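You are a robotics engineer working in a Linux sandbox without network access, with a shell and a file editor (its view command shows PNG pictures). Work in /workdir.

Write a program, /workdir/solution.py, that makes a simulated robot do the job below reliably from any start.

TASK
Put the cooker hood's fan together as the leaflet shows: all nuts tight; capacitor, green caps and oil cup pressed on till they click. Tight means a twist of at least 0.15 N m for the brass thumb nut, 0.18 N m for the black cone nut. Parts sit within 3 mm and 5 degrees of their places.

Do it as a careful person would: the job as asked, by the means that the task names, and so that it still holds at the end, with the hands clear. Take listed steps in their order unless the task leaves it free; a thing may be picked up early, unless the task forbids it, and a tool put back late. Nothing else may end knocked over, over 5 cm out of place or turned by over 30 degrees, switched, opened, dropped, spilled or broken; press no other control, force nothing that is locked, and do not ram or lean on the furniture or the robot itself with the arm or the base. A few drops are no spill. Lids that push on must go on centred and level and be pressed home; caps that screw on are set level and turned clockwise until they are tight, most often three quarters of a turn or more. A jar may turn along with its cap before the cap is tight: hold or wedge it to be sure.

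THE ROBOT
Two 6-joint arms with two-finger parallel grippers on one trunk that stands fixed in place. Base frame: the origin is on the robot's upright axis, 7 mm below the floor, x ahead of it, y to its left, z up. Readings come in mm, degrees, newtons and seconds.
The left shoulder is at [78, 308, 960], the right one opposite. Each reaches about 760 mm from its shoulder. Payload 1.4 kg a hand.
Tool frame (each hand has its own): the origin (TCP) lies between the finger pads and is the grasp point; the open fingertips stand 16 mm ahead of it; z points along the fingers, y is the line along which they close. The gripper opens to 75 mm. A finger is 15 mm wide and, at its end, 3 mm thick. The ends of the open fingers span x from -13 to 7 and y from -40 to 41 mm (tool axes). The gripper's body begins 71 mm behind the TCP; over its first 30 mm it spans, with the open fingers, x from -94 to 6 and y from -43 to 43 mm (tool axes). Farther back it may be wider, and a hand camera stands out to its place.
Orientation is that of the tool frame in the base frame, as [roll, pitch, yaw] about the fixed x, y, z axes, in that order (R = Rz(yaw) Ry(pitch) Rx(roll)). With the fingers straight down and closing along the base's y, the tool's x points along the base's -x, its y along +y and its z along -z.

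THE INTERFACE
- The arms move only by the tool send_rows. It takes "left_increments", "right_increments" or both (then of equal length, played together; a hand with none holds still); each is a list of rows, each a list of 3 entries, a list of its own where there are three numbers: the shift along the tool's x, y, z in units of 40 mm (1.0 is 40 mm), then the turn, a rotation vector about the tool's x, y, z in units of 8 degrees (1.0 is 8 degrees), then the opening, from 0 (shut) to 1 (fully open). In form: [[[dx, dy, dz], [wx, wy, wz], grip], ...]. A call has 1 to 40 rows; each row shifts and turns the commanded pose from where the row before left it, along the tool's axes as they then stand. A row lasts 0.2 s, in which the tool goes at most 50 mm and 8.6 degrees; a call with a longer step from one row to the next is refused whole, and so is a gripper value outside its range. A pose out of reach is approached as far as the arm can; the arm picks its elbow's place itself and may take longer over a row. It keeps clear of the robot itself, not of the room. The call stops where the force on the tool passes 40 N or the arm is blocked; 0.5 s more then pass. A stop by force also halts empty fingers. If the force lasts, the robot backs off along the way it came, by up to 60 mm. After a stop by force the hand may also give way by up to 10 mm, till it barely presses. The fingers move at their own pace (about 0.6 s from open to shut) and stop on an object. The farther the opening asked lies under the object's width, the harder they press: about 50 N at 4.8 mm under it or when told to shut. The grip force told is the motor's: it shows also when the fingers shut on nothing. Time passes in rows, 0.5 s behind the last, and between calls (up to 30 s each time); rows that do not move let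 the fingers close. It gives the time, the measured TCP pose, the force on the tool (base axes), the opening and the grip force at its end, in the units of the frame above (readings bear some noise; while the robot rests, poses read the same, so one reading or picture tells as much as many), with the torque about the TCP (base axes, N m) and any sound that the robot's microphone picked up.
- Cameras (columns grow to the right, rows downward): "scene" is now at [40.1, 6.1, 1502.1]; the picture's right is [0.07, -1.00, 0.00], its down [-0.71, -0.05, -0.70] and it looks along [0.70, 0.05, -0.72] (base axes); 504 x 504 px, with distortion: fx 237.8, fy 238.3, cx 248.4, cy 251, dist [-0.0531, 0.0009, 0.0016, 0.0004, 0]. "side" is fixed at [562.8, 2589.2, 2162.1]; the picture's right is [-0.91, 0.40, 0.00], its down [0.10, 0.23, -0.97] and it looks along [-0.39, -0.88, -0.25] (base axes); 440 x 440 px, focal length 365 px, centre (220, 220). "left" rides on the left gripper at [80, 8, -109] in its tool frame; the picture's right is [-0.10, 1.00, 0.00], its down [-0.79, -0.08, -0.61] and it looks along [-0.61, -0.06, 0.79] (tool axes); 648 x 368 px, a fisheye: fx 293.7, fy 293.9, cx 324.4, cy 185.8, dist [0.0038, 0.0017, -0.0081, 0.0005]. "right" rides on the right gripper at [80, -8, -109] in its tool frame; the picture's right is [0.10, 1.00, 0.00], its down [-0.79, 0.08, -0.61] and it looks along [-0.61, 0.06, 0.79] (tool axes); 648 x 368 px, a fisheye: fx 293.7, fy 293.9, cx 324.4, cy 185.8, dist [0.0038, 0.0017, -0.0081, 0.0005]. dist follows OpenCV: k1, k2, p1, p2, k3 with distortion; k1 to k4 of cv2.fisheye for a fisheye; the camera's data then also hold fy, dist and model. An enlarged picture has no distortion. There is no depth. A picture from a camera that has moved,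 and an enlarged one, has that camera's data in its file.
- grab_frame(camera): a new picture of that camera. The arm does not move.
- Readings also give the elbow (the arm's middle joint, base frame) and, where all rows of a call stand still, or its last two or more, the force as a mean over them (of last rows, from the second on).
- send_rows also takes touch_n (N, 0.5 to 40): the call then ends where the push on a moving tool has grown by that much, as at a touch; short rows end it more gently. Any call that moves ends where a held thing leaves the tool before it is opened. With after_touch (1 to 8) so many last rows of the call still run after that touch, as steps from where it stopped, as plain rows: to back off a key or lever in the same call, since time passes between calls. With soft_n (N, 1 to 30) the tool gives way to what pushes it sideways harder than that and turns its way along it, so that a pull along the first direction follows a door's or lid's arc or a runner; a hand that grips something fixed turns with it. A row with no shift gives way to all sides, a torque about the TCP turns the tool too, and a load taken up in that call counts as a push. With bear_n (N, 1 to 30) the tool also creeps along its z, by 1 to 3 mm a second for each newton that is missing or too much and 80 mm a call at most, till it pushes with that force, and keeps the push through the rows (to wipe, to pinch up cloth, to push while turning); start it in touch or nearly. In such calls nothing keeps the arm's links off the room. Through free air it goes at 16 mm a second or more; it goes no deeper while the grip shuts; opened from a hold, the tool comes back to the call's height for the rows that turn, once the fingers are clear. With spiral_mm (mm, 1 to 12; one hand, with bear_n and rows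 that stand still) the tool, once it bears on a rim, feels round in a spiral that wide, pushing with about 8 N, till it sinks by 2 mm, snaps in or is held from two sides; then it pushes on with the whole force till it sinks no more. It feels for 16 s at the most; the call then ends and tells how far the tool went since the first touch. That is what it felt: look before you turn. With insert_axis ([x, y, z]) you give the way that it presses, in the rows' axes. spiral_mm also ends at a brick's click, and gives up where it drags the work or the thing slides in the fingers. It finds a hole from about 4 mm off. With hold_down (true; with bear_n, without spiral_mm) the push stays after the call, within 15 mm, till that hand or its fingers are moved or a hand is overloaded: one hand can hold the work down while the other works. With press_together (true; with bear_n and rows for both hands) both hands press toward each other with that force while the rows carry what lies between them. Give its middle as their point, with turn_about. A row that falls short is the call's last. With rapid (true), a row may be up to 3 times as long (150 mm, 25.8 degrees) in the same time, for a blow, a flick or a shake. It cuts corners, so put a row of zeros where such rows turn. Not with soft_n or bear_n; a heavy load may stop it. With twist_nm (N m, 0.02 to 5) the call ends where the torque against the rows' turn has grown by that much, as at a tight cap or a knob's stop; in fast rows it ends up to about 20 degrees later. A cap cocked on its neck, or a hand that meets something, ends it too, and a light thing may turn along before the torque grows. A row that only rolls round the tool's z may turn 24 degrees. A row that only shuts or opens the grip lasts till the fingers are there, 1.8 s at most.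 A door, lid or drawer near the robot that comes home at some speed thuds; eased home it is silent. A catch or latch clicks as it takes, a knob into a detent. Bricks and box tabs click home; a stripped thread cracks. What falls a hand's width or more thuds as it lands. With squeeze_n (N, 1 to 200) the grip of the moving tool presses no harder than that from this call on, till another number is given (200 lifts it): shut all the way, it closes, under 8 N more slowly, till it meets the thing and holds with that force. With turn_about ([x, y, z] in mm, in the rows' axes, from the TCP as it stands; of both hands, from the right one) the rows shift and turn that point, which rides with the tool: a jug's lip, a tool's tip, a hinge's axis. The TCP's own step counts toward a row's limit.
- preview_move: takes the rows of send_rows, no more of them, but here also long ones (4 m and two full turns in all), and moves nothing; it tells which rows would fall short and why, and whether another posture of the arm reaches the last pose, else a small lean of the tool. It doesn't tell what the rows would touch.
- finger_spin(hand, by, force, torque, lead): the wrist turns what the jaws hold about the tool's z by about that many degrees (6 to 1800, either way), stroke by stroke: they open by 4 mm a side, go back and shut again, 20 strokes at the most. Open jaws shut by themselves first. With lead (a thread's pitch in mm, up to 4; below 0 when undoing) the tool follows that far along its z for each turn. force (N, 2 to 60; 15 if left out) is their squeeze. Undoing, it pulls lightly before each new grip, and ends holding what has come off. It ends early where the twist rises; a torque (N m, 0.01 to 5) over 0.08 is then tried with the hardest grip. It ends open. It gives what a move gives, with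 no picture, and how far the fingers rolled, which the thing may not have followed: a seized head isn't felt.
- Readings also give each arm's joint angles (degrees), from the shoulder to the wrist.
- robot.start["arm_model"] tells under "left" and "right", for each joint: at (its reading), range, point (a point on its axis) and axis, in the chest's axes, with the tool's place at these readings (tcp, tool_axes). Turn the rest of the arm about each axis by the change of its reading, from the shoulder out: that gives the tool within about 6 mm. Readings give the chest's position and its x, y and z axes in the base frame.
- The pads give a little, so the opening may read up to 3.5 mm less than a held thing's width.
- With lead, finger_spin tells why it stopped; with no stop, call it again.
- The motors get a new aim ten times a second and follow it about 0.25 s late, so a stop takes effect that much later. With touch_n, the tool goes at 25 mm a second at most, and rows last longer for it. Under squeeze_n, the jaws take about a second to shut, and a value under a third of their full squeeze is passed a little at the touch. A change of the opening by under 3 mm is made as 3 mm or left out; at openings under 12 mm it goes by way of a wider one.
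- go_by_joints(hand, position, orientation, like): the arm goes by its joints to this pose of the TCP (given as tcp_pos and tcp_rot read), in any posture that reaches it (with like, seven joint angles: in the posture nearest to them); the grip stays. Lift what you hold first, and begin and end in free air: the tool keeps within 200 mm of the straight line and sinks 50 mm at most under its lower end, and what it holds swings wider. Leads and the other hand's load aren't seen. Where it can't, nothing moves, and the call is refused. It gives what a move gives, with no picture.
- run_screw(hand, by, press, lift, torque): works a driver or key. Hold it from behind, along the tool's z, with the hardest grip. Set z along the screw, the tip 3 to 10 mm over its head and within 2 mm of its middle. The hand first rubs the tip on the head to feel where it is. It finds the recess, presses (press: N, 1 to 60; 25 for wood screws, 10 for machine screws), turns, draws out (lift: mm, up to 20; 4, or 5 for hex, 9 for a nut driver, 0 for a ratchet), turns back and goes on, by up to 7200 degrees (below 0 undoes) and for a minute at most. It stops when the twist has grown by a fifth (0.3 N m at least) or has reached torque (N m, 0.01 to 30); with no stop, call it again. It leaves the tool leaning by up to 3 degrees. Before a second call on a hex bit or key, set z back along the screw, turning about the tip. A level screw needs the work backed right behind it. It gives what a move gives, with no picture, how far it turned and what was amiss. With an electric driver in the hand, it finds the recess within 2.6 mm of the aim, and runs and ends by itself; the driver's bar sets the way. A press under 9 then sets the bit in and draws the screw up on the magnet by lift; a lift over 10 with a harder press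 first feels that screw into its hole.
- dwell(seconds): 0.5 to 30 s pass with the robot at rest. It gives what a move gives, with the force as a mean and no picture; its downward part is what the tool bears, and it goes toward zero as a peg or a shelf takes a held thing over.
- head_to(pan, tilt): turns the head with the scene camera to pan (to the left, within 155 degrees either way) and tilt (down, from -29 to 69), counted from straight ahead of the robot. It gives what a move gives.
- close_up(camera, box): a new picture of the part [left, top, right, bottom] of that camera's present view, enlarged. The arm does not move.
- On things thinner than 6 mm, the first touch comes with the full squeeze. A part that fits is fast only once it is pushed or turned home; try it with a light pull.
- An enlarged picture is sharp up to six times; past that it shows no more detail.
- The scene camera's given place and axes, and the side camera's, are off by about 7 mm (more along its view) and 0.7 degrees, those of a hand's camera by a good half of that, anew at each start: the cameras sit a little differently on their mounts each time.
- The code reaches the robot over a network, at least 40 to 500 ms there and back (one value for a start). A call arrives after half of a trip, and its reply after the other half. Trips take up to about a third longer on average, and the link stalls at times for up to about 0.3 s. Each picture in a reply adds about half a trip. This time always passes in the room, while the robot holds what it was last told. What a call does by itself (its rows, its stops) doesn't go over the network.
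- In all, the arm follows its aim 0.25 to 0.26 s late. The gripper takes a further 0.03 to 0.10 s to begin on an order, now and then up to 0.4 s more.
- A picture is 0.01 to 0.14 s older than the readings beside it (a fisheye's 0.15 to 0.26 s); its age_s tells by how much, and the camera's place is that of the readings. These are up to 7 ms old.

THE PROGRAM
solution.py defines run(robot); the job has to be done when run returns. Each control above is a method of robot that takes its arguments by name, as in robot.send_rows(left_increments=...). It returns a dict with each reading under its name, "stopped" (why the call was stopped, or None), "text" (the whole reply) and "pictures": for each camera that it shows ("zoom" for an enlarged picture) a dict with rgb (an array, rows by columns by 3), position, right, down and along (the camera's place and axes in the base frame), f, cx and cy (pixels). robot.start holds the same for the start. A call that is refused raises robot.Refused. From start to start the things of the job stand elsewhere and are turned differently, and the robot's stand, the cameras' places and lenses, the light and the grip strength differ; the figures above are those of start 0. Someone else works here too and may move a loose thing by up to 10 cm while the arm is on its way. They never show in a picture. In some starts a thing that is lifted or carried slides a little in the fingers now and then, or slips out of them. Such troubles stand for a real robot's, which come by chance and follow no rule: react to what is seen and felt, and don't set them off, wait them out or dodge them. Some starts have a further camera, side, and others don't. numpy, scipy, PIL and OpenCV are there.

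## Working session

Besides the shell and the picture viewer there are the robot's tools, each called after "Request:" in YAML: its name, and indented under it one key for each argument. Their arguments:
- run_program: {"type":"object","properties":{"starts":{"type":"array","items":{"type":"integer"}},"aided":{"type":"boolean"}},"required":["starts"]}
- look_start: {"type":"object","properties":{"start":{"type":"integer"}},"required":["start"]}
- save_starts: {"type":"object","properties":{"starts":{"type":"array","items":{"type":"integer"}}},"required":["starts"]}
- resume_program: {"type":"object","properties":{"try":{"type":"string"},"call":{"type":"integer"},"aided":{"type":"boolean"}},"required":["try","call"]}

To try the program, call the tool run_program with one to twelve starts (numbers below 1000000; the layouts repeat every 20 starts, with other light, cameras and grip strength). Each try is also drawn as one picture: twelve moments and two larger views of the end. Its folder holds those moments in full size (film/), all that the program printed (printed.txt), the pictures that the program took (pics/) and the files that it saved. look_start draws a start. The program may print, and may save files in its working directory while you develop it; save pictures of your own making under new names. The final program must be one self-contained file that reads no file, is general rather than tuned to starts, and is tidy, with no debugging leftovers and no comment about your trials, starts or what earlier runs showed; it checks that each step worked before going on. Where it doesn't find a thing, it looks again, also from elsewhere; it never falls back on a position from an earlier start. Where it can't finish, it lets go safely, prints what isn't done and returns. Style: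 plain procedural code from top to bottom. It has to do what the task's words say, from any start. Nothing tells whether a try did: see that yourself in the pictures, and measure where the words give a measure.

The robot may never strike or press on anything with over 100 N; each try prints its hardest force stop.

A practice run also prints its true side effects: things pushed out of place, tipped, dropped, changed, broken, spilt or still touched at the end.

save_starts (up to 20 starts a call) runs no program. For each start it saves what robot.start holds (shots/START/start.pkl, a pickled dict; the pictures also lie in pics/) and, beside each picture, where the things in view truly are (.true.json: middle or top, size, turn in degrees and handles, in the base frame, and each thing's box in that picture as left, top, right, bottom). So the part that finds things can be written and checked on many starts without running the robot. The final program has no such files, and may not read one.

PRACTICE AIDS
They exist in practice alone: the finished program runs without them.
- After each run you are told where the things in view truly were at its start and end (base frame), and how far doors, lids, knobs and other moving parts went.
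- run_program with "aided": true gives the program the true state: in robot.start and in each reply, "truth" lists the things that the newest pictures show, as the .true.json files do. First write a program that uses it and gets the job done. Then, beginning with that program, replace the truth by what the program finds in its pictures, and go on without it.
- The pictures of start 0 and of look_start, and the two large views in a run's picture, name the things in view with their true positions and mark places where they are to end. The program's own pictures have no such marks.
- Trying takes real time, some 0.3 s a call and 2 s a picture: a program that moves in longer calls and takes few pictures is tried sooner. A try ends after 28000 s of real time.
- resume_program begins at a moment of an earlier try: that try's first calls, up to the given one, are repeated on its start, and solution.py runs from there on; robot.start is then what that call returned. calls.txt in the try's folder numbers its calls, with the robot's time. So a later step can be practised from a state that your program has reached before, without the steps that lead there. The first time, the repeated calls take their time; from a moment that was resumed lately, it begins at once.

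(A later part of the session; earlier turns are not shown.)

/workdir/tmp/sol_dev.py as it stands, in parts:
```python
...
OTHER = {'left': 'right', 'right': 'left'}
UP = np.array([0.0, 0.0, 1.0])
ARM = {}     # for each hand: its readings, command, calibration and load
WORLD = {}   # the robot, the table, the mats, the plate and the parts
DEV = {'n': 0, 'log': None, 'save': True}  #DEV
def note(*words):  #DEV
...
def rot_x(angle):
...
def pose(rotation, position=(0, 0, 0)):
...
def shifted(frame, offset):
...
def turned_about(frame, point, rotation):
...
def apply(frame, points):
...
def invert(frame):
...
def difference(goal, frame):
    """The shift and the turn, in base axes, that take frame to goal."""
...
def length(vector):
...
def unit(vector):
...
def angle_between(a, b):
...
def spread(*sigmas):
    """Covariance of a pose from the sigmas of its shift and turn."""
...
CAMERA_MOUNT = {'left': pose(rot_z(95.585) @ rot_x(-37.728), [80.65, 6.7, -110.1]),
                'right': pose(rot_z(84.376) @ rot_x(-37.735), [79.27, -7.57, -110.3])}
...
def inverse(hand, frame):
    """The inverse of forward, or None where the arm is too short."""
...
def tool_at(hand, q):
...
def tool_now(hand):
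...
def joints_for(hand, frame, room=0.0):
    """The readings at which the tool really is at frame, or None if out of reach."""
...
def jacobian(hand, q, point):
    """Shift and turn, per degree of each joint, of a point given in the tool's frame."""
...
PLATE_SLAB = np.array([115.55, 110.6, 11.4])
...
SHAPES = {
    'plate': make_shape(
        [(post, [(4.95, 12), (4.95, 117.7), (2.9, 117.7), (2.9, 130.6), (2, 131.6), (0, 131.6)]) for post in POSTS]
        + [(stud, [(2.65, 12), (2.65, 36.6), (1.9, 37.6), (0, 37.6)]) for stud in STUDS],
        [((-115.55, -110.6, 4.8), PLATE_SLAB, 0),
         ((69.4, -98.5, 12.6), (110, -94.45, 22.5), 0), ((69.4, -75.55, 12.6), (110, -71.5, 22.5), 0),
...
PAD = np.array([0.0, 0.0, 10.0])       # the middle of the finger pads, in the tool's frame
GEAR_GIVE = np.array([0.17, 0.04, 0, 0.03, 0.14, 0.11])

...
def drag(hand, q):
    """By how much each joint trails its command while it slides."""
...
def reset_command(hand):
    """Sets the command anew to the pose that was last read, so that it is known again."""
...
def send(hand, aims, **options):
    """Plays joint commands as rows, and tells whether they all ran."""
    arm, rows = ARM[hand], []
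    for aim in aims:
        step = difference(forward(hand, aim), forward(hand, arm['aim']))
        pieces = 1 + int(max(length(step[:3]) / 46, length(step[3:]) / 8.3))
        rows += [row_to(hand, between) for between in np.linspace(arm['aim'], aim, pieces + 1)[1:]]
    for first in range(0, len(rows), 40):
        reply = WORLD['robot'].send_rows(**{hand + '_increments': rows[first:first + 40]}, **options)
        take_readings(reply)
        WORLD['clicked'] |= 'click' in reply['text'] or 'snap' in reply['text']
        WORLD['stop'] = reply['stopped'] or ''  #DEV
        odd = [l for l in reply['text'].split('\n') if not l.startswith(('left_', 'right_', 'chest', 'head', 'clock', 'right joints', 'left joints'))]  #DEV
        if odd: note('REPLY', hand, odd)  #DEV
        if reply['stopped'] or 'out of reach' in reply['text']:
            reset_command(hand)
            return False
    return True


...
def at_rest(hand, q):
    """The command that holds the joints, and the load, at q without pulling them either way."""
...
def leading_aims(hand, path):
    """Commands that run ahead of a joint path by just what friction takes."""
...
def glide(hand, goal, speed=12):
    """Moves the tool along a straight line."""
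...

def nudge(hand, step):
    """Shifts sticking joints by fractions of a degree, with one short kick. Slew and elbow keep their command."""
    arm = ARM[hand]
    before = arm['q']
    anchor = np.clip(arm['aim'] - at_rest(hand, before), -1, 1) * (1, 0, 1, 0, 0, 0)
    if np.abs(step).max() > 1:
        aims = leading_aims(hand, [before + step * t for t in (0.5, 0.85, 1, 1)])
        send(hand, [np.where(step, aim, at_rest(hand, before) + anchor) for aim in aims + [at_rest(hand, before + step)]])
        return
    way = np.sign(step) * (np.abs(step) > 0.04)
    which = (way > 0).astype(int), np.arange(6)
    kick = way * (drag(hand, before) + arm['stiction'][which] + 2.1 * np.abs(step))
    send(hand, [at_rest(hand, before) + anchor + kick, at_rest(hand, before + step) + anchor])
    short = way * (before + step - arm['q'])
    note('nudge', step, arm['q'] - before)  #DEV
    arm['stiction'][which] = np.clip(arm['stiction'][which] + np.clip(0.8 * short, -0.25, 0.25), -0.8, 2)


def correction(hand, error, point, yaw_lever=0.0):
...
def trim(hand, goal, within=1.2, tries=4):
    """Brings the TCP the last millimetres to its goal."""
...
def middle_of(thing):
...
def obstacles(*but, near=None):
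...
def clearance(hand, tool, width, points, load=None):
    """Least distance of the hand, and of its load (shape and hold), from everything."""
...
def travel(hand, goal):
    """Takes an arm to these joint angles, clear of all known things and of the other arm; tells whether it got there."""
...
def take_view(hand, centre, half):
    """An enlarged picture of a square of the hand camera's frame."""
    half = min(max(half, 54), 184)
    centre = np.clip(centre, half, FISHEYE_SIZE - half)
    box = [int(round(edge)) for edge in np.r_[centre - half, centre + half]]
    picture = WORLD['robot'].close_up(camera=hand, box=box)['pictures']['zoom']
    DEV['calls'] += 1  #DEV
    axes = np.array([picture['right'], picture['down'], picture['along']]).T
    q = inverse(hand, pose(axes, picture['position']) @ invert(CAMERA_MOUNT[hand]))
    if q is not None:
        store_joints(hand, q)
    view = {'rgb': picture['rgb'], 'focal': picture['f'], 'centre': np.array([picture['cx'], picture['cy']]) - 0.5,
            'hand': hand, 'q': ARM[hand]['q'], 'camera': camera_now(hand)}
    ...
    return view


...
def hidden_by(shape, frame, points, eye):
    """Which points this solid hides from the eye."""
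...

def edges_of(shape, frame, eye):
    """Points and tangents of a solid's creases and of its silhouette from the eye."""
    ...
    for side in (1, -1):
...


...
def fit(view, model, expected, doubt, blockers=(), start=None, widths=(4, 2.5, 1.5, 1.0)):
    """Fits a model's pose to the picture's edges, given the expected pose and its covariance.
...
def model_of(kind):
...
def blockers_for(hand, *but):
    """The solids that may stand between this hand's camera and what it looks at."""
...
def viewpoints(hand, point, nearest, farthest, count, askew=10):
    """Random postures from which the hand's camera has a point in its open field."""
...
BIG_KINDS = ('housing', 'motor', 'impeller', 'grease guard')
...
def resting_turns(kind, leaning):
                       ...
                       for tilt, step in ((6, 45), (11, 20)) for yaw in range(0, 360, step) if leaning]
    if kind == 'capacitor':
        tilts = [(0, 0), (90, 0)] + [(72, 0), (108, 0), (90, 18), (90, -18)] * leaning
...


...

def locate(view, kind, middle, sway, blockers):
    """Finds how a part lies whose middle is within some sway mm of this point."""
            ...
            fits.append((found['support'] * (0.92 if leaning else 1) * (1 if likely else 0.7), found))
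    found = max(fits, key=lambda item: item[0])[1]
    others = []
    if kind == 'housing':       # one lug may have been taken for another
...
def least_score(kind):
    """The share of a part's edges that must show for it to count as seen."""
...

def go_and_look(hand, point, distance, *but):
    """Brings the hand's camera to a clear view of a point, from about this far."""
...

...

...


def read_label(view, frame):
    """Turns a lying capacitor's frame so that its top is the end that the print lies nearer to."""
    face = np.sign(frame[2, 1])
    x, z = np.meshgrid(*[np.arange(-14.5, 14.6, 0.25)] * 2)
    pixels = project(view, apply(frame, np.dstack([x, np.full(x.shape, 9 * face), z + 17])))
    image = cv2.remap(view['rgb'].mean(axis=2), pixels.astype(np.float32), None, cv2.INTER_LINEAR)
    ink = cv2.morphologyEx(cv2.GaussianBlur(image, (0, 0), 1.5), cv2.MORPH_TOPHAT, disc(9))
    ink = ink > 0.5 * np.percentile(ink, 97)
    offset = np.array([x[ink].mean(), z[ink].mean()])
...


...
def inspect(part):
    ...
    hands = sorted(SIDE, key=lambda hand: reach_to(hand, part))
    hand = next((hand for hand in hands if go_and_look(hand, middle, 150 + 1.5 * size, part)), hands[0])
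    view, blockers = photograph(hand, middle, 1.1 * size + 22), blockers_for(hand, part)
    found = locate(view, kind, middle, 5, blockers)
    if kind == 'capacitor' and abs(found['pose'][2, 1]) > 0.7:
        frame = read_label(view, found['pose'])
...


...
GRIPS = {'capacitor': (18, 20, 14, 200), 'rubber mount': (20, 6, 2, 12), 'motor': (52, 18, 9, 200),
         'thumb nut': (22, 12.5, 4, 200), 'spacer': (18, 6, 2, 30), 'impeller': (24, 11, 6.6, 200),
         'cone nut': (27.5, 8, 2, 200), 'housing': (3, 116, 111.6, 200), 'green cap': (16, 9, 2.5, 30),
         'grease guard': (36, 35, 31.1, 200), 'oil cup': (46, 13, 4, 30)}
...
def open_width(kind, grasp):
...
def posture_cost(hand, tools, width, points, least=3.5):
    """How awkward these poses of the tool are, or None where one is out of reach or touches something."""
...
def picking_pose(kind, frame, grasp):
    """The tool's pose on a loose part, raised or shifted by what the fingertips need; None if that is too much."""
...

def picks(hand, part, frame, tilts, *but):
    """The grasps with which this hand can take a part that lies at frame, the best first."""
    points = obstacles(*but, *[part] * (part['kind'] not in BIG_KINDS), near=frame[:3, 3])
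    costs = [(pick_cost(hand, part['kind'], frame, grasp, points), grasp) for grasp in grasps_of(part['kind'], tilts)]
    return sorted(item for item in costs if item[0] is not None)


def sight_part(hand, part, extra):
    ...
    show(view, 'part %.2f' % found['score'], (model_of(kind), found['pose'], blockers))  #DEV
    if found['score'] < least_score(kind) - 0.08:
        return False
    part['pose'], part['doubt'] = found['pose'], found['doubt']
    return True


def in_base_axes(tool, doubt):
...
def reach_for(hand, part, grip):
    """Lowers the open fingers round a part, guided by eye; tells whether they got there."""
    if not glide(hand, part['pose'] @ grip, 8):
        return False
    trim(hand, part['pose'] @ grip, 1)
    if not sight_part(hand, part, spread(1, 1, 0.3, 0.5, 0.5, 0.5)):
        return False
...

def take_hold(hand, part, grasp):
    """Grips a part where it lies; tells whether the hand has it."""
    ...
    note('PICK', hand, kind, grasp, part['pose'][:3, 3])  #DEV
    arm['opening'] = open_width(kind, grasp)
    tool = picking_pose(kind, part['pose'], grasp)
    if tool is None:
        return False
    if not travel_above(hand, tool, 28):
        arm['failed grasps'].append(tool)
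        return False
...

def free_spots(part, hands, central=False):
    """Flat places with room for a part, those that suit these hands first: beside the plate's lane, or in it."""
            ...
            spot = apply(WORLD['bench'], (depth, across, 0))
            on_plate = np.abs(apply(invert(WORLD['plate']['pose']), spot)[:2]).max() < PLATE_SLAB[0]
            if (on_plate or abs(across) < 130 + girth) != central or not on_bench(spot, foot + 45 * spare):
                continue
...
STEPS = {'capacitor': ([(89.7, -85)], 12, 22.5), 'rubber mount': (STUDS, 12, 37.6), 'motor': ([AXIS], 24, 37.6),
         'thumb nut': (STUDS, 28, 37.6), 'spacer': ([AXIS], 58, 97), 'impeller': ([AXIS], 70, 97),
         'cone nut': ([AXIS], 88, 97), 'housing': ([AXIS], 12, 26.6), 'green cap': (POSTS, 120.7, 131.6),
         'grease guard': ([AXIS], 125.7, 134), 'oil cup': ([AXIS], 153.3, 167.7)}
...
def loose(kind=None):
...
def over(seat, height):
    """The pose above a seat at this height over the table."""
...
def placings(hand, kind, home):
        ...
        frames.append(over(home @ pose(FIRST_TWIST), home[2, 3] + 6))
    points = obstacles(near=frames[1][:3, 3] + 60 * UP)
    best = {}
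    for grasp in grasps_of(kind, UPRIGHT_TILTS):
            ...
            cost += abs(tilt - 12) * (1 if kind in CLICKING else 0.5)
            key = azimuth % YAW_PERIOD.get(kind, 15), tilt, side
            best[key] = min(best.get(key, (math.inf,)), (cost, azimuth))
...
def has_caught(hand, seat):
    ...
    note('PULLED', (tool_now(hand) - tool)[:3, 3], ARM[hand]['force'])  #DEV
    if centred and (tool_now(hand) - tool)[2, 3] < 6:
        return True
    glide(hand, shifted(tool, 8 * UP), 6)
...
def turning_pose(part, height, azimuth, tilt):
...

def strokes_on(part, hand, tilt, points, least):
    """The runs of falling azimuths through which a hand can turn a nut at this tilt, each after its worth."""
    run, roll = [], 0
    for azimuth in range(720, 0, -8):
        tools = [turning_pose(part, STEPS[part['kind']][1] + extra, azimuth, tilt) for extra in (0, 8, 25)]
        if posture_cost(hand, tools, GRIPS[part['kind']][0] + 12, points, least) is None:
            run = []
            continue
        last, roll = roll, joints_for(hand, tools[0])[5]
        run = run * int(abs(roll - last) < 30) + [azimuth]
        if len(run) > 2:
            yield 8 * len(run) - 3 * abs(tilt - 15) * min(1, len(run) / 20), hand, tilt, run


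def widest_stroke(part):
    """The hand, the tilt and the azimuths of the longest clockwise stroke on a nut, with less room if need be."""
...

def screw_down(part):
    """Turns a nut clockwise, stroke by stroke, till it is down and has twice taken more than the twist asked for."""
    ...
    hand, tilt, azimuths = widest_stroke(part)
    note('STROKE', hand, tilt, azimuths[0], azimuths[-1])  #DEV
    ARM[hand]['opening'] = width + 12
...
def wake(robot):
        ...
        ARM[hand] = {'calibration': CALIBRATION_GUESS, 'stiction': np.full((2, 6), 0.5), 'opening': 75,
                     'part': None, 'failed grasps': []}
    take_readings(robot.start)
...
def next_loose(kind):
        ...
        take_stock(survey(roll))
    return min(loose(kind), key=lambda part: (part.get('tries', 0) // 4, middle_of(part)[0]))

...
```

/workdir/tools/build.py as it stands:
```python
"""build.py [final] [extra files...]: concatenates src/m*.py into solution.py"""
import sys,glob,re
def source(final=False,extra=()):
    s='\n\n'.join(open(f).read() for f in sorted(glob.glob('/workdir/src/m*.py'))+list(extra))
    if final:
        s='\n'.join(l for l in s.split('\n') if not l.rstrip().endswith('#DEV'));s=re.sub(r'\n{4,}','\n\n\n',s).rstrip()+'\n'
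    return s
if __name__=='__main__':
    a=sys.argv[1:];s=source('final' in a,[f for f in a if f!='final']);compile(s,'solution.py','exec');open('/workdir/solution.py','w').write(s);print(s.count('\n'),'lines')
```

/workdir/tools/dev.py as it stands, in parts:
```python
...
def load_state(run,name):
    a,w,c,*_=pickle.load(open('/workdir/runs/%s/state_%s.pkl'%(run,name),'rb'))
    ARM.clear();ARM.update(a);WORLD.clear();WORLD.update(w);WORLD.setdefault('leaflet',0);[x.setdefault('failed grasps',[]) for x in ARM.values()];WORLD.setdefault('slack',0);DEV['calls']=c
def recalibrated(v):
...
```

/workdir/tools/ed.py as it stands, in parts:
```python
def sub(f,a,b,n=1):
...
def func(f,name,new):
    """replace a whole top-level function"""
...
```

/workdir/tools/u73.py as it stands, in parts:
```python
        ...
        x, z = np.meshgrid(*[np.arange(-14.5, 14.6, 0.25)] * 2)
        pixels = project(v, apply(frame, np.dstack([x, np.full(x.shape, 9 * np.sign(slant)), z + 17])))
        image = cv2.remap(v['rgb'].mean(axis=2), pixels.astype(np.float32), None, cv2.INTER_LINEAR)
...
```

```bash
cd /workdir/tools; cat > u74.py <<'E'
import glob,re,os,numpy as np
np.set_printoptions(precision=1,suppress=True,linewidth=200)
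R=[]
for r in sorted(glob.glob('../runs/049_*')+glob.glob('../runs/048_*')+glob.glob('../runs/045_*')):
    L=open(r+'/log.txt').read().split('\n')
    for i,l in enumerate(L):
        if 'PULLED' in l:
            p=[float(x) for x in re.findall(r'-?\d+\.\d*',l)][:3]
            la=[x for x in L[i-6:i] if 'LANDED' in x][-1]
            m=[float(x) for x in re.findall(r'-?\d+\.\d*',la)][:6]
            nx=[x for x in L[i+1:] if 'SEAT' in x or 'LANDED' in x or 'PICK' in x][:1]
            kind='cone' if 'cone' in la else 'thumb'
            s=[float(x) for x in re.findall(r'-?\d+\.\d*',nx[0])] if nx and 'SEAT' in nx[0] else None
            good=bool(s) and s[0]>0.4
            R.append((good,kind,np.hypot(*m[:2]),m[2],np.hypot(*p[:2]),p[2]))
            if not good or np.hypot(*p[:2])>4.5 or m[2]>5 or np.hypot(*m[:2])>3.3: print(os.path.basename(r),l.split()[1],kind,np.array(R[-1][2:]),s and np.array(s))
for k in('thumb','cone'):
    G=np.array([x[2:] for x in R if x[0] and x[1]==k]);print(k,len(G));print(np.percentile(G,[0,5,50,95,100],axis=0))
E
python3 u74.py
```

```text
048_start174 404 thumb [0.5 7.  2.7 0.7] [ 0.1  0.2 61.9 30.7  0.7]
049_start188 704 thumb [ 6.1  7.8 11.8  3.2] None
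049_start188 720 thumb [ 4.4  8.1 11.1  3.4] [  0.3  53.6 -31.1  40.9   0.6]
049_start190 900 cone [ 1.7 -1.1  2.3  8.6] None
049_start191 686 thumb [8.7 2.1 3.9 9.2] None
049_start191 709 thumb [2.  5.1 1.  2.1] [  0.6 -54.  -31.1  35.2   1.6]
049_start192 529 thumb [4.7 2.8 2.8 2.2] [  0.1 -53.7 -30.6  32.1   0.7]
thumb 61
[[ 0.1  0.8  0.1 -0.3]
 [ 0.2  1.7  0.4  0.2]
 [ 0.5  2.8  1.5  1.7]
 [ 1.6  3.9  3.   3.6]
 [ 2.9  5.1  4.2  4.2]]
cone 18
[[0.  0.1 0.6 0.7]
 [0.1 0.7 0.7 1.1]
 [0.4 1.  1.3 1.9]
 [1.6 1.4 2.8 3.9]
 [1.6 1.4 3.1 4.1]]
```

```bash
cd /workdir; grep -v "nudge\|residual\|assembly\| load \|lined up" runs/049_start189/log.txt | awk '/STEP 1/{f=1} f' | cut -c1-170 | grep -v LANDED | head -120
```

```text
 376  213 ==== STEP 1 rubber mount
 384  216 inspect rubber mount left 79 0.9 0.21 [ 1.35  1.71 -0.49]
 384  216 ends 0.0 0.0 0.88 0.13
 384  216 PLAN rubber mount (np.float64(0.3563994608791977), 'left', (30, 12, 0), 30) {'left': np.float64(0.01889835295450336), 'right': np.float64(12.699001239483167)} 7
 384  216 PICK left rubber mount (30, 12, 0) [357.88 369.59 751.35]
 388  218 sight part 80 0.03 [ 1.44 -0.35  0.14  0.32  0.3   0.11]
 391  220 inspect housing left 81 0.85 0.29 [-0.25  1.73 -0.19]
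 398  222 inspect rubber mount left 82 0.03 83.44 [3.94 9.69 7.77]
 405  228 candidate rubber mount [386. 326. 754.] 0.44 0.92 0.08
 409  230 inspect housing left 86 0.76 0.27 [ 0.49 -0.58  0.62]
 415  232 inspect rubber mount left 87 0.89 0.21 [ 0.5  -0.72  0.47]
 415  232 ends 0.01 0.0 0.84 0.13
 415  232 PLAN rubber mount (np.float64(0.20128920005622963), 'left', (0, 12, 0), 60) {'left': np.float64(0.01889835295450336), 'right': np.float64(12.699001239483167)} 8
 415  232 PICK left rubber mount (0, 12, 0) [383.25 322.09 751.29]
 419  234 sight part 88 0.96 [-0.52  0.22  0.53 -0.01 -0.04 -1.22]
 422  237 sight part 89 0.92 [ 0.25 -0.32  0.17 -0.02 -0.01 -0.1 ]
 424  239 at grasp [-0.12 -0.24 -0.21  0.14  0.28 -0.48]
 427  240 closed rubber mount 18.2 20
 429  242 STATE held242 cpu 86.22
 460  274 WIGGLE [-5.88  2.88  1.9   4.8  13.    0.01]
 474  290 SET DOWN left [428.06 347.34 751.16] 0.0
 484  295 down 1.64
 493  301 inspect rubber mount left 113 0.92 0.2 [ 3.34  1.43 -3.32]
 493  301 ends 0.01 0.01 0.79 0.24
 493  301 PLAN rubber mount (np.float64(0.3901237665578599), 'left', (0, 12, 0), 60) {'left': np.float64(0.01834805845183878), 'right': np.float64(12.693883112315513)} 91
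 493  301 PICK left rubber mount (0, 12, 0) [426.49 348.99 751.44]
 498  303 sight part 114 0.96 [-0.02 -0.44  0.45  0.   -0.02 -1.03]
 502  307 sight part 115 0.91 [ 0.08 -0.59  0.05  0.04 -0.04 -0.02]
 505  309 at grasp [ 0.1   0.34  0.    0.2  -0.12  0.15]
 507  310 closed rubber mount 17.5 20
 509  312 STATE held312 cpu 92.18
 536  339 WIGGLE [-4.94  2.67  2.91 -1.23  0.15  0.01]
 571  373 WIGGLE [-7.41  4.52  2.7  -0.94 -1.31  0.  ]
 605  406 WIGGLE [-5.13  2.28  2.91 -0.52  0.25  0.01]
 643  442 WIGGLE [-5.55  2.57  3.09 -0.59 -0.89  0.  ]
 673  470 WIGGLE [-4.06  1.36  2.54 -0.16 -0.58 -0.  ]
 710  506 WIGGLE [-5.03  3.46  2.43 -0.27 -1.13  0.  ]
 716  509 SET DOWN left [428.06 347.34 751.16] 0.0
 720  510 REPLY left ['heard: thud', 'stopped in row 10 (left hand): the held thing left the tool; the commanded pose is now the measured one']
 721  511 BUMP left [-78.25 119.72 -62.23   0.2    4.58  16.25]
 721  511 LOST rubber mount 0.0 17.5
 730  517 inspect housing left 173 0.82 0.23 [-0.34  0.34 -0.27]
 737  519 inspect rubber mount left 174 0.96 0.19 [0.83 0.88 0.87]
 737  519 ends 0.01 0.0 0.69 0.13
 737  519 PLAN rubber mount (np.float64(0.19188866038984306), 'left', (0, 12, 0), 60) {'left': np.float64(0.015326284533157413), 'right': np.float64(11.678162897535708)} 
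 737  519 PICK left rubber mount (0, 12, 0) [472.11 279.19 751.5 ]
 741  521 sight part 175 0.96 [-0.03 -0.53  0.09 -0.02  0.02  0.07]
 745  525 sight part 176 0.91 [ 0.25  0.2  -0.07 -0.03  0.03 -0.59]
 748  527 at grasp [ 0.31 -0.28  0.14  0.24  0.09 -0.61]
 750  528 closed rubber mount 18.5 20
 753  530 STATE held530 cpu 105.78
 775  553 WIGGLE [-3.54  2.37  2.42  3.13 10.16 -0.02]
 813  589 WIGGLE [-5.58  3.4   2.65 -0.03 -0.21 -0.  ]
 847  622 WIGGLE [-3.21  1.08  2.83 -0.87 -1.04  0.01]
 855  626 bear 5 [1.5 0.1 7.9] [ 3.31 -1.21 12.68 -0.18 -0.47  0.  ] 19.3
 857  628 PUSHED [-0.2   1.2  11.98 -0.28 -0.83  0.  ]
 860  632 SEAT rubber mount 208 0.84 [-0.71 61.8  23.02] 7.54
 860  632 PICK left rubber mount (0, 12, 0) [502.18  89.31 764.48]
 862  634 sight part 209 0.84 [ 0.38  0.97 -1.    0.12  0.23  0.02]
 866  637 sight part 210 0.81 [ 1.44 -0.59  0.87  0.38 -0.52  3.43]
 871  641 at grasp [ 1.52 -0.16  0.76  0.37 -0.74  3.38]
 873  642 closed rubber mount 19.3 20
 875  644 STATE held644 cpu 110.61
 894  664 Traceback (most recent call last):
  File "solution.py", line 2722, in guarded
    try:f()
        ~^^
  File "solution.py", line 2730, in <lambda>
    def run(robot):guarded(lambda:_run(robot))
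                                  ~~~~^^^^^^^
  File "solution.py", line 2698, in run
    mount(*to_do[0])
    ~~~~~^^^^^^^^^^^
  File "solution.py", line 2667, in mount
    if secure(hand, part, grasp):
       ~~~~~~^^^^^^^^^^^^^^^^^^^
  File "solution.py", line 2637, in secure
    refit(hand, part, grasp)
    ~~~~~^^^^^^^^^^^^^^^^^^^
  File "solution.py", line 2612, in refit
    put_on(hand, part['goal'])
    ~~~~~~^^^^^^^^^^^^^^^^^^^^
  File "solution.py", line 2305, in put_on
    and engage(hand, seat) and leave_on(hand, seat))
        ~~~~~~^^^^^^^^^^^^
  File "solution.py", line 2195, in engage
    landed = start(hand, seat, offset)
  File "solution.py", line 2130, in slip_on
    if not hover_over(hand, seat, offset):
           ~~~~~~~~~~^^^^^^^^^^^^^^^^^^^^
  File "solution.py", line 2118, in hover_over
    line_up(hand, seat, offset)
    ~~~~~~~^^^^^^^^^^^^^^^^^^^^
  File "solution.py", line 2080, in line_up
    ~~~~~^^^^^^^^^^^^^^^^^^^^^^^^^^^^^^^^
    ~~~~^^^^^^^^^^^^^^^^^^^^^^^^^^^^^^^^^^
  File "solution.py", line 2728, in note
    if DEV.get('calls',0)-DEV.get('step_at',100)>DEV.get('limit',450) or DEV.get('calls',0)>2400:raise Exception('dev limit')
                                                                                                 ^^^^^^^^^^^^^^^^^^^^^^^^^^^^
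Exception: dev limit
```

```bash
cd /workdir; for r in runs/04[0-9]_*; do [ -f $r/log.txt ] && awk -v r=$(basename $r) '/==== STEP/{s=$5} /PICK/{n++} /LOST/{print r, "t",$1,"step",s,"pick",n,$4,$5}' $r/log.txt; done
```

```text
045_start147 t 560 step 2 pick 7 rubber mount
045_start148 t 753 step 4 pick 9 motor 0.0
045_start151 t 1155 step 6 pick 9 thumb nut
045_start151 t 2060 step 10 pick 15 cone nut
045_start153 t 706 step 3 pick 9 rubber mount
045_start155 t 489 step 2 pick 6 rubber mount
045_start156 t 487 step 2 pick 4 rubber mount
045_start157 t 1418 step 7 pick 12 thumb nut
048_start173 t 748 step 5 pick 10 thumb nut
048_start176 t 500 step 4 pick 6 motor 0.0
049_start188 t 276 step 0 pick 2 capacitor 0.0
049_start189 t 721 step 1 pick 6 rubber mount
049_start192 t 639 step 5 pick 8 thumb nut
```

```bash
cd /workdir/tools; cat ed.py; cat > /tmp/e.py <<'E'
from ed import *
# 1
sub('m3_arm',"""        if reply['stopped'] or 'out of reach' in reply['text']:
            reset_command(hand)
            return False""","""        if reply['stopped'] or 'out of reach' in reply['text']:
            reset_command(hand)
            reset_command(OTHER[hand])
            return False""")
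# 8
func('m3_arm','nudge','''def nudge(hand, step):
    """Shifts sticking joints by fractions of a degree, with one short kick. Slew and elbow keep their command."""
    arm = ARM[hand]
    before = arm['q']
    anchor = np.clip(arm['aim'] - at_rest(hand, before), -1, 1) * (1, 0, 1, 0, 0, 0)
    way = np.sign(step) * (np.abs(step) > 0.04)
    which = (way > 0).astype(int), np.arange(6)
    kick = way * (drag(hand, before) + arm['stiction'][which] + 2.1 * np.abs(step))
    if np.abs(step).max() > 1:
        aims = leading_aims(hand, [before + step * t for t in (0.5, 0.85, 1, 1)])
        send(hand, [np.where(step, aim, at_rest(hand, before) + anchor) for aim in aims + [at_rest(hand, before + step)]])
        return
    share = min(1, 43 / (length(jacobian(hand, before, (0, 0, 0))[:3] @ kick) + 1e-6))
    send(hand, [at_rest(hand, before) + anchor + share * kick, at_rest(hand, before + step) + anchor])
    short = np.clip(0.8 * way * (before + step - arm['q']), -0.4, 0.25) - (1 - share) * np.abs(kick)
    note('nudge', step, arm['q'] - before, share)  #DEV
    arm['stiction'][which] = np.clip(arm['stiction'][which] + np.maximum(short, -0.4), -0.8, MOST_STICTION[which])
''')
sub('m3_arm',"GEAR_GIVE = ","MOST_STICTION = np.array([[2.0] * 6, [2, 1.3, 2, 2, 2, 2]])     # degrees, backward and forward\nGEAR_GIVE = ")
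E
cat > u75.py <<'E'
from dev import *
import re
# how long would kicks be
load_state('049_start190','5')
N=[]
for r in sorted(glob.glob('../runs/049_*')):
    for l in open(r+'/log.txt'):
        if ' nudge ' in l:
            v=[float(x) for x in re.findall(r'-?\d+\.\d*',l)]
            if len(v)==12:N.append(v)
N=np.array(N);N=N[np.abs(N[:,:6]).max(1)<=1]
for q in ([26,54,65,44,90,0],[10,40,85,50,90,0]):
    q=np.array(q,float);J=jacobian('left',q,(0,0,0))[:3]
    way=np.sign(N[:,:6])*(np.abs(N[:,:6])>.04)
    K=way*(drag('left',q)+np.array([.5,.8,.5,.5,.6,.4])+2.1*np.abs(N[:,:6]))
    L=np.linalg.norm(K@J.T,axis=1);print(np.percentile(L,[25,50,75,90,95,99]),(L>46).mean(),np.linalg.norm(J,axis=0))
o=np.sign(N[:,1])*(N[:,7]-N[:,1])
for a,b in((0,30),(30,36),(36,40),(40,43),(43,46),(46,70)):
    m=(L>a)&(L<=b)&(np.abs(N[:,1])>.04);print(a,b,m.sum(),np.percentile(o[m],[5,25,50,75,95]) if m.any() else '')
E
python3 u75.py
```

```text
def sub(f,a,b,n=1):
    p='/workdir/src/'+f+('' if f.endswith('.py') else '.py');s=open(p).read()
    assert s.count(a)>=1 and (n==0 or s.count(a)==n),(f,a,s.count(a))
    open(p,'w').write(s.replace(a,b))
def func(f,name,new):
    """replace a whole top-level function"""
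    import re
    p='/workdir/src/'+f+('' if f.endswith('.py') else '.py');s=open(p).read()
    m=re.search(r'^def %s\(.*?(?=^\S|\Z)'%name,s,re.S|re.M);assert m,name
    tail='\n\n\n' if m.end()<len(s) else '\n'
    open(p,'w').write(s[:m.start()]+(new.strip('\n')+tail if new else '')+s[m.end():])
[10.36 25.51 33.27 36.98 39.19 43.91] 0.006134969325153374 [8.82 8.88 7.18 4.26 2.9  0.77]
[10.36 20.52 25.31 28.31 30.2  33.64] 0.0 [7.01 7.05 6.92 4.26 2.9  0.77]
0 30 1407 [-0.29 -0.16 -0.07  0.08  0.49]
30 36 151 [-0.45 -0.16  0.13  0.4   1.04]
36 40 11 [-0.63 -0.16  0.36  0.58  1.08]
40 43 0 
43 46 0 
46 70 0 
```

```bash
cd /workdir/tools; cat > /tmp/e.py <<'E'
from ed import *
# 1
sub('m3_arm',"""        if reply['stopped'] or 'out of reach' in reply['text']:
            reset_command(hand)
            return False""","""        if reply['stopped'] or 'out of reach' in reply['text']:
            reset_command(hand)
            reset_command(OTHER[hand])
            return False""")
# 8
sub('m3_arm',"""    send(hand, [at_rest(hand, before) + anchor + kick,""","""    kick *= 38 / max(38, length(jacobian(hand, before, (0, 0, 0))[:3] @ kick))
    send(hand, [at_rest(hand, before) + anchor + kick,""")
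sub('m3_arm',"""    short = way * (before + step - arm['q'])""","""    short = np.clip(0.8 * way * (before + step - arm['q']), -0.4, 0.25)""")
sub('m3_arm',"""np.clip(arm['stiction'][which] + np.clip(0.8 * short, -0.25, 0.25), -0.8, 2)""","""np.clip(arm['stiction'][which] + short, -0.8, MOST_STICTION[which])""")
sub('m3_arm',"GEAR_GIVE = ","MOST_STICTION = np.array([[2.0] * 6, [2, 1.3, 2, 2, 2, 2]])     # degrees, backward and forward\nGEAR_GIVE = ")
# 7
sub('m5_vision',"""    axes = np.array([picture['right'], picture['down'], picture['along']]).T
    q = inverse(hand, pose(axes, picture['position']) @ invert(CAMERA_MOUNT[hand]))
""","""    axes = np.array([picture['right'], picture['down'], picture['along']]).T @ CAMERA_MOUNT[hand][:3, :3].T
    ARM[hand]['camera offsets'].append((np.array(picture['position']) - ARM[hand]['read'][0]) @ axes)
    q = inverse(hand, pose(axes, picture['position'] - axes @ np.median(ARM[hand]['camera offsets'], axis=0)))
    if len(ARM[hand]['camera offsets']) in (1, 5, 20, 100): note('mount', hand, np.median(ARM[hand]['camera offsets'], axis=0) - CAMERA_MOUNT[hand][:3, 3])  #DEV
""")
sub('m5_vision','''"""An enlarged picture of a square of the hand camera's frame."""''','''"""An enlarged picture of a square of the hand camera's frame. Its camera data refine the joint readings."""''')
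sub('m9_run',"""'part': None, 'failed grasps': []}""","""'part': None, 'failed grasps': [], 'camera offsets': []}""")
# 2
sub('m5_vision','''def edges_of(shape, frame, eye):''','''def hidden_share(hand, tool, point, radius, blockers):
    """How much of a ball's top and sides these solids hide from the hand's camera."""
    eye, ball = apply(tool, CAMERA_MOUNT[hand][:3, 3]), point + radius * np.vstack([np.eye(3), -np.eye(3)[:2]])
    return np.any([hidden_by(shape, frame, ball, eye) for shape, frame in blockers], axis=0).mean()


def edges_of(shape, frame, eye):''')
func('m7_find','go_and_look','''def go_and_look(hand, point, distance, *but, face=UP):
    """Brings the hand's camera to a clear view of a point, from about this far and not edge-on to a face."""
    points, blockers = obstacles(), blockers_for(hand, *but)

    def cost(q):
        line = apply(tool_at(hand, q), CAMERA_MOUNT[hand][:3, 3]) - point
        return (length(line) + 300 * hidden_share(hand, tool_at(hand, q), point, 12, blockers)
                + 150 * (abs(unit(line) @ face) < 0.32) + 2 * abs(angle_between(line, UP) - 38) + 0.3 * abs(q[5]))

    options = [q for q in viewpoints(hand, point, distance, distance + 170, 40)
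               if clearance(hand, tool_at(hand, q), 75, points) > 24]
    return any(travel(hand, q) for q in sorted(options, key=cost)[:3])
''')
sub('m8b_seat',"""    points = obstacles(near=frames[1][:3, 3] + 60 * UP)
""","""    points, blockers = obstacles(near=frames[1][:3, 3] + 60 * UP), blockers_for(hand, *loose())
    entry = over(home, STEPS[kind][2])
""")
sub('m8b_seat',"""            key = azimuth % YAW""","""            if kind not in BIG_KINDS:
                cost += 50 * hidden_share(hand, entry @ grip, entry[:3, 3], 6, blockers)
            key = azimuth % YAW""")
func('m8c_screw','strokes_on','''def strokes_on(part, hand, tilt, points, least):
    """The runs of falling azimuths through which a hand can turn a nut, each after its worth. They begin in its sight."""
    run, roll, blockers = [], 0, blockers_for(hand, part, *loose())
    for azimuth in range(720, 0, -8):
        tools = [turning_pose(part, STEPS[part['kind']][1] + extra, azimuth, tilt) for extra in (0, 8, 25)]
        if posture_cost(hand, tools, GRIPS[part['kind']][0] + 12, points, least) is None:
            run = []
            continue
        last, roll = roll, joints_for(hand, tools[0])[5]
        run = run * int(abs(roll - last) < 30)
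        if run or all(hidden_share(hand, tool, middle_of(part), 8, blockers) < 0.3 for tool in tools[::2]):
            run = run + [azimuth]
        if len(run) > 2:
            yield 8 * len(run) - 3 * abs(tilt - 15) * min(1, len(run) / 20), hand, tilt, run
''')
# 3
sub('m8_handle','''def take_hold(hand, part, grasp):''','''def roomy_opening(hand, part, tool, least):
    """An opening of the jaws for reaching a part that is wider than the least, where its neighbours leave room."""
    tools, points = [shifted(tool, rise * UP) for rise in (0, 12, 28)], obstacles_round(part, part['pose'])
    widths = (width for width in (least + 14, least + 7) if width <= 75)
    return next((width for width in widths if posture_cost(hand, tools, width + 10, points) is not None), least)


def take_hold(hand, part, grasp):''')
sub('m8_handle',"""    arm['opening'] = open_width(kind, grasp)
    tool = picking_pose(kind, part['pose'], grasp)
    if tool is None:
        return False
""","""    tool = picking_pose(kind, part['pose'], grasp)
    if tool is None:
        return False
    arm['opening'] = roomy_opening(hand, part, tool, open_width(kind, grasp))
""")
sub('m8_handle','''def picks(hand, part, frame, tilts, *but):''','''def obstacles_round(part, frame, *but):
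    """What a hand must keep clear of when it takes a part at frame. Of a big part, that is also the part itself."""
    return obstacles(*but, *[part] * (part['kind'] not in BIG_KINDS), near=frame[:3, 3])


def picks(hand, part, frame, tilts, *but):''')
sub('m8_handle',"""    points = obstacles(*but, *[part] * (part['kind'] not in BIG_KINDS), near=frame[:3, 3])
    costs""","""    points = obstacles_round(part, frame, *but)
    costs""")
sub('m8_handle',"""    if not glide(hand, part['pose'] @ grip, 8):
        return False
    trim(hand, part['pose'] @ grip, 1)
""","""    goal = part['pose'] @ grip
    note('hover', difference(goal, tool_now(hand))[:3] @ goal[:3, 1], ARM[hand]['opening'])  #DEV
    trim(hand, shifted(goal, (tool_now(hand) - goal)[2, 3] * UP), 2.2, 2)
    if not glide(hand, goal, 8):
        return False
    note('arrived', difference(goal, tool_now(hand))[:3] @ goal[:3, :3])  #DEV
    trim(hand, goal, 1)
""")
# 4
sub('m7_find','''def locate(view, kind, middle, sway, blockers):''','''def with_neck_tried(view, kind, found, blockers):
    """A lying thumb nut's head fits either way round, so this tries its neck on the other side too."""
    if kind != 'thumb nut' or abs(found['pose'][2, 2]) > 0.7:
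        return found
    frame = found['pose'] @ turned_about(np.eye(4), 12.5 * UP, rot_x(180))
    other = fit(view, model_of(kind), frame, spread(1.5, 1.5, 1, 3, 3, 8), blockers, frame, (7, 4, 2.5, 1.5, 1))
    return max(found, other, key=lambda item: item['support'])


def locate(view, kind, middle, sway, blockers):''')
sub('m7_find',"""    found = max(fits, key=lambda item: item[0])[1]
    others = []""","""    found = with_neck_tried(view, kind, max(fits, key=lambda item: item[0])[1], blockers)
    others = []""")
sub('m8_handle',"""    if found['score'] < least_score(kind) - 0.08:
        return False
    part['pose'], part['doubt'] = found""","""    if found['score'] < least_score(kind) - 0.08:
        return False
    if with_neck_tried(view, kind, found, blockers)['support'] > 1.2 * found['support']:
        note('WRONG WAY ROUND')  #DEV
        return False
    part['pose'], part['doubt'] = found""")
# 5
sub('m8b_seat',"""    if centred and (tool_now(hand) - tool)[2, 3] < 6:
""","""    moved = (tool_now(hand) - tool)[:3, 3]
    if centred and moved[2] < 6 and length(moved[:2]) < 7:
""")
# 6
sub('m7_find','''    """Turns a lying capacitor's frame so that its top is the end that the print lies nearer to."""
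    face = np.sign(frame[2, 1])
''','''    """Turns a capacitor's frame so that its top is the end that the print lies nearer to, if the print shows."""
    slant = unit(apply(invert(frame), view['camera'][:3, 3]) - SHAPES['capacitor']['centre'])[1]
    if abs(slant) < 0.22:
        return frame
''')
sub('m7_find',"np.full(x.shape, 9 * face)","np.full(x.shape, 9 * np.sign(slant))")
sub('m7_find',"""    hand = next((hand for hand in hands if go_and_look(hand, middle, 150 + 1.5 * size, part)), hands[0])
""","""    face = part['pose'][:3, 1] if kind == 'capacitor' else UP
    hand = next((hand for hand in hands if go_and_look(hand, middle, 150 + 1.5 * size, part, face=face)), hands[0])
""")
sub('m7_find',"""    if kind == 'capacitor' and abs(found['pose'][2, 1]) > 0.7:""","""    if kind == 'capacitor':""")
# 7b
sub('m9_run',"""    return min(loose(kind), key=lambda part: (part.get('tries', 0) // 4, middle_of(part)[0]))""",
"""    return min(loose(kind), key=lambda part: (part.get('tries', 0) // 4 - 2 * is_over_plate(middle_of(part)),
                                              middle_of(part)[0]))""")
sub('m8_handle',"""            on_plate = np.abs(apply(invert(WORLD['plate']['pose']), spot)[:2]).max() < PLATE_SLAB[0]
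            if (on_plate or abs""","""            if (is_over_plate(spot) or abs""")
sub('m8_handle','''def free_spots(part''','''def is_over_plate(point):
    return np.abs(apply(invert(WORLD['plate']['pose']), point)[:2]).max() < PLATE_SLAB[0]


def free_spots(part''')
E
PYTHONPATH=.:$PYTHONPATH python3 /tmp/e.py; sed -i "s/\[x.setdefault('failed grasps',\[\]) for x in ARM.values()\]/[(x.setdefault('failed grasps',[]),x.setdefault('camera offsets',[])) for x in ARM.values()]/" dev.py; cat ../tmp/dv.py; cat u64.py
```

```text
def save_state(name):
    note('STATE',name,'cpu',time.process_time())
    pickle.dump((ARM,{k:v for k,v in WORLD.items() if k!='robot'},DEV['calls'],DEV['n']),open('state_%s.pkl'%name,'wb'))
def resume(robot,run,name):
    a,w,c,n=pickle.load(open('/workdir/runs/%s/state_%s.pkl'%(run,name),'rb'));ARM.update(a);WORLD.update(w);WORLD.setdefault('leaflet',0);[x.setdefault('failed grasps',[]) for x in ARM.values()];WORLD['robot']=robot;DEV['calls']=0;DEV['n']=n
def stages(first,last):
    todo=[(k,pl) for k,(places,_,_) in STEPS.items() for pl in places]
    for i in range(first,last+1):
        note('==== STEP',i,todo[i][0]);mount(*todo[i]);save_state(str(i))
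def guarded(f):
    try:f()
    except Exception:_note(traceback.format_exc());print('FAILED',traceback.format_exc()[-150:])
_note=note
def note(*w):
    _note(*w)
    if w and w[0]=='==== STEP':DEV['step_at']=DEV['calls']
    if DEV.get('calls',0)-DEV.get('step_at',100)>DEV.get('limit',450) or DEV.get('calls',0)>2400:raise Exception('dev limit')
_run=run
def run(robot):guarded(lambda:_run(robot))
"""dry run of the planner on saved stock states, with random tumbles (SEED=n)"""
from dev import *
import dev
exec(open('u10.py').read().split('import dev\n')[1].split('for s in map')[0].replace("ok=travel(hand,joints_for(hand,shifted(tool,28*UP)))","ok=travel_above(hand,tool,28)").replace("ok=travel(hand,joints_for(hand,shifted(frame@invert(ARM[hand]['hold']),22*UP),-3))","ok=travel_above(hand,frame@invert(ARM[hand]['hold']),22)"))
def tumble(p,rng):
    k=p['kind'];S=SHAPES[k];pts=obstacles(p)
    for _ in range(200):
        R=rot_z(rng.uniform(0,360))@rot_x(0 if k in BIG_KINDS+('oil cup',) else 90 if k=='capacitor' else rng.choice([0,90,90,180*(k!='cone nut')]))
        m=middle_of(p)+rot_z(rng.uniform(0,360))[:,0]*rng.uniform(30,100);L=levels_near(m,min(S['girth'],81))
        if len(L)>1 or L[0]>WORLD['table']+11 or not on_bench(m,min(S['girth'],81)+5):continue
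        m[2]=L[0]+resting_height(k,R);f=pose(R,m-R@S['centre']);sk=apply(f,S['skin'])[::3]
        near=pts[np.linalg.norm(pts-m,axis=1)<S['size']+10]
        if len(near) and (np.linalg.norm(near[:,None]-sk,axis=2).min()<7):continue
        if any(length((middle_of(o)-m)[:2])<max(LOOKS[o['kind']][3],LOOKS[k][3]) for o in loose() if o is not p):continue
        p['pose']=f;return
for run in sys.argv[1:]:
    load_state(run,'stock');OUT=[];t=time.time();WORLD['surprise']=None
    seed=int(os.environ.get('SEED',0));rng=np.random.default_rng(seed*1000+int(run[-3:]))
    if seed:
        for i in rng.choice(len(WORLD['parts']),5,replace=False):tumble(WORLD['parts'][i],rng)
    good=True
    try:
        bring_plate()
        for k,(places,_,_) in STEPS.items():
            OUT.append(k.split()[-1][:5].upper())
            if not loose(k):break
            for pl in places[:len(loose(k))]:
                if k=='housing':clear_for_housing()
                pickle.dump((ARM,WORLD,0,0),open('/workdir/runs/%s/state_dry%d.pkl'%(run,seed),'wb'))
                h,p,g=fetch_and_put_on(k,pl)
                if k in SCREWED:p['goal']=p['seat'];h,t_,a=widest_stroke(p);OUT.append('S%s%d/%d'%(h[0],t_,a[0]-a[-1]))
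    except RuntimeError as e:OUT.append('FAIL '+str(e));good=False
    s=' '.join(OUT)
    print(run[-3:],WORLD['plate']['pose'][:2,3].round(),'%.0fs'%(time.time()-t),s[-330:] if not good or '!' in s or os.environ.get('V') else 'ok %d %s'%(s.count(' v'),[o for o in OUT if o[:2] in('Sl','Sr')]),flush=True)
```

```bash
cd /workdir/tools; cat > /tmp/e.py <<'E'
from ed import *
sub('m7_find',"ink = ink > 0.5 *","ink = ink >= 0.5 *")
sub('m8c_screw',"def screw_down(part):","def screw_down(part, attempt):")
sub('m8c_screw',"""    note('STROKE'""","""    azimuths = azimuths[min(2 * attempt, len(azimuths) - 3):]
    note('STROKE'""")
sub('m9_run',"screw_down(part)","screw_down(part, attempt)")
E
PYTHONPATH=.:$PYTHONPATH python3 /tmp/e.py; sed -i "s/\[x.setdefault('failed grasps',\[\]) for x in ARM.values()\]/[(x.setdefault('failed grasps',[]),x.setdefault('camera offsets',[])) for x in ARM.values()]/" ../tmp/dv.py
(python3 u64.py 049_start188 049_start197 049_start190 049_start181 > /tmp/a.txt 2>&1 &  python3 u64.py 049_start189 049_start193 049_start194 049_start196 > /tmp/b.txt 2>&1; wait); cat /tmp/a.txt /tmp/b.txt; grep -h STROKE ../runs/049_start{188,197,190,181,193,196}/log.txt
```

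```text
188 [440. 148.] 38s ok 3 ['Sl6/120', 'Sl21/112', 'Sl21/192', 'Sl15/208']
197 [449. -35.] 57s ok 5 ['Sr15/88', 'Sl18/120', 'Sr21/152', 'Sr15/208']
190 [431. -18.] 54s ok 4 ['Sr15/96', 'Sl18/120', 'Sr21/152', 'Sr15/208']
181 [424.  45.] 58s ok 5 ['Sl6/136', 'Sl18/120', 'Sr21/152', 'Sl15/208']
189 [431.  92.] 48s ok 4 ['Sl6/136', 'Sl18/120', 'Sr21/152', 'Sl15/208']
193 [431. -45.] 62s ok 8 ['Sr15/104', 'Sl18/120', 'Sr21/152', 'Sr15/208']
194 [401. 188.] 57s ok 6 ['Sl6/136', 'Sl24/120', 'Sr21/120', 'Sl15/216']
196 [479. 107.] 42s ok 4 ['Sl15/96', 'Sl21/112', 'Sl21/192', 'Sl15/216']
 704  450 STROKE left 6 520 400
 991  561 STROKE left 21 616 504
 708  425 STROKE right 18 504 440
1174  647 STROKE left 18 432 312
1629  851 STROKE right 21 592 432
1652  864 STROKE right 21 592 432
1753  894 STROKE right 21 592 432
1769  904 STROKE right 21 592 432
 741  445 STROKE right 21 496 424
1145  613 STROKE left 18 432 312
1478  741 STROKE right 21 592 432
1882  923 STROKE right 12 592 384
 705  367 STROKE left 15 504 400
1025  471 STROKE left 18 432 312
1354  579 STROKE right 21 592 432
1848  783 STROKE left 15 520 304
 752  469 STROKE right 15 504 408
1088  606 STROKE left 18 432 312
1378  719 STROKE right 21 584 432
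1750  894 STROKE right 15 592 384
 789  510 STROKE left 15 504 408
1103  627 STROKE left 21 592 504
1438  761 STROKE left 21 624 432
1826  945 STROKE left 15 632 416
```

```bash
cd /workdir/tools; cat > /tmp/e.py <<'E'
from ed import *
sub('m8c_screw',"if run or all(hidden_share(hand, tool, middle_of(part), 8, blockers) < 0.3 for tool in tools[::2]):","if run or not any(hidden_share(hand, tool, middle_of(part), 8, blockers) for tool in tools[::2]):")
E
PYTHONPATH=.:$PYTHONPATH python3 /tmp/e.py
(python3 u64.py 049_start188 049_start197  > /tmp/a.txt 2>&1 &  python3 u64.py 049_start194 049_start196 > /tmp/b.txt 2>&1; wait); cat /tmp/a.txt /tmp/b.txt; cd ..; python3 tools/build.py tmp/dv.py; rm -rf tmp/src_051; cp -r src tmp/src_051; df -h /workdir | tail -1
```

```text
188 [440. 148.] 40s ok 3 ['Sl6/120', 'Sl21/112', 'Sl21/192', 'Sl15/208']
197 [449. -35.] 57s ok 5 ['Sr15/88', 'Sl18/120', 'Sr21/152', 'Sr15/208']
194 [401. 188.] 56s ok 6 ['Sl6/136', 'Sl24/120', 'Sr21/120', 'Sl15/216']
196 [479. 107.] 43s ok 4 ['Sl15/96', 'Sl21/112', 'Sl21/192', 'Sl15/216']
2782 lines
/dev/vda        252G   19G   63G  23% /
```

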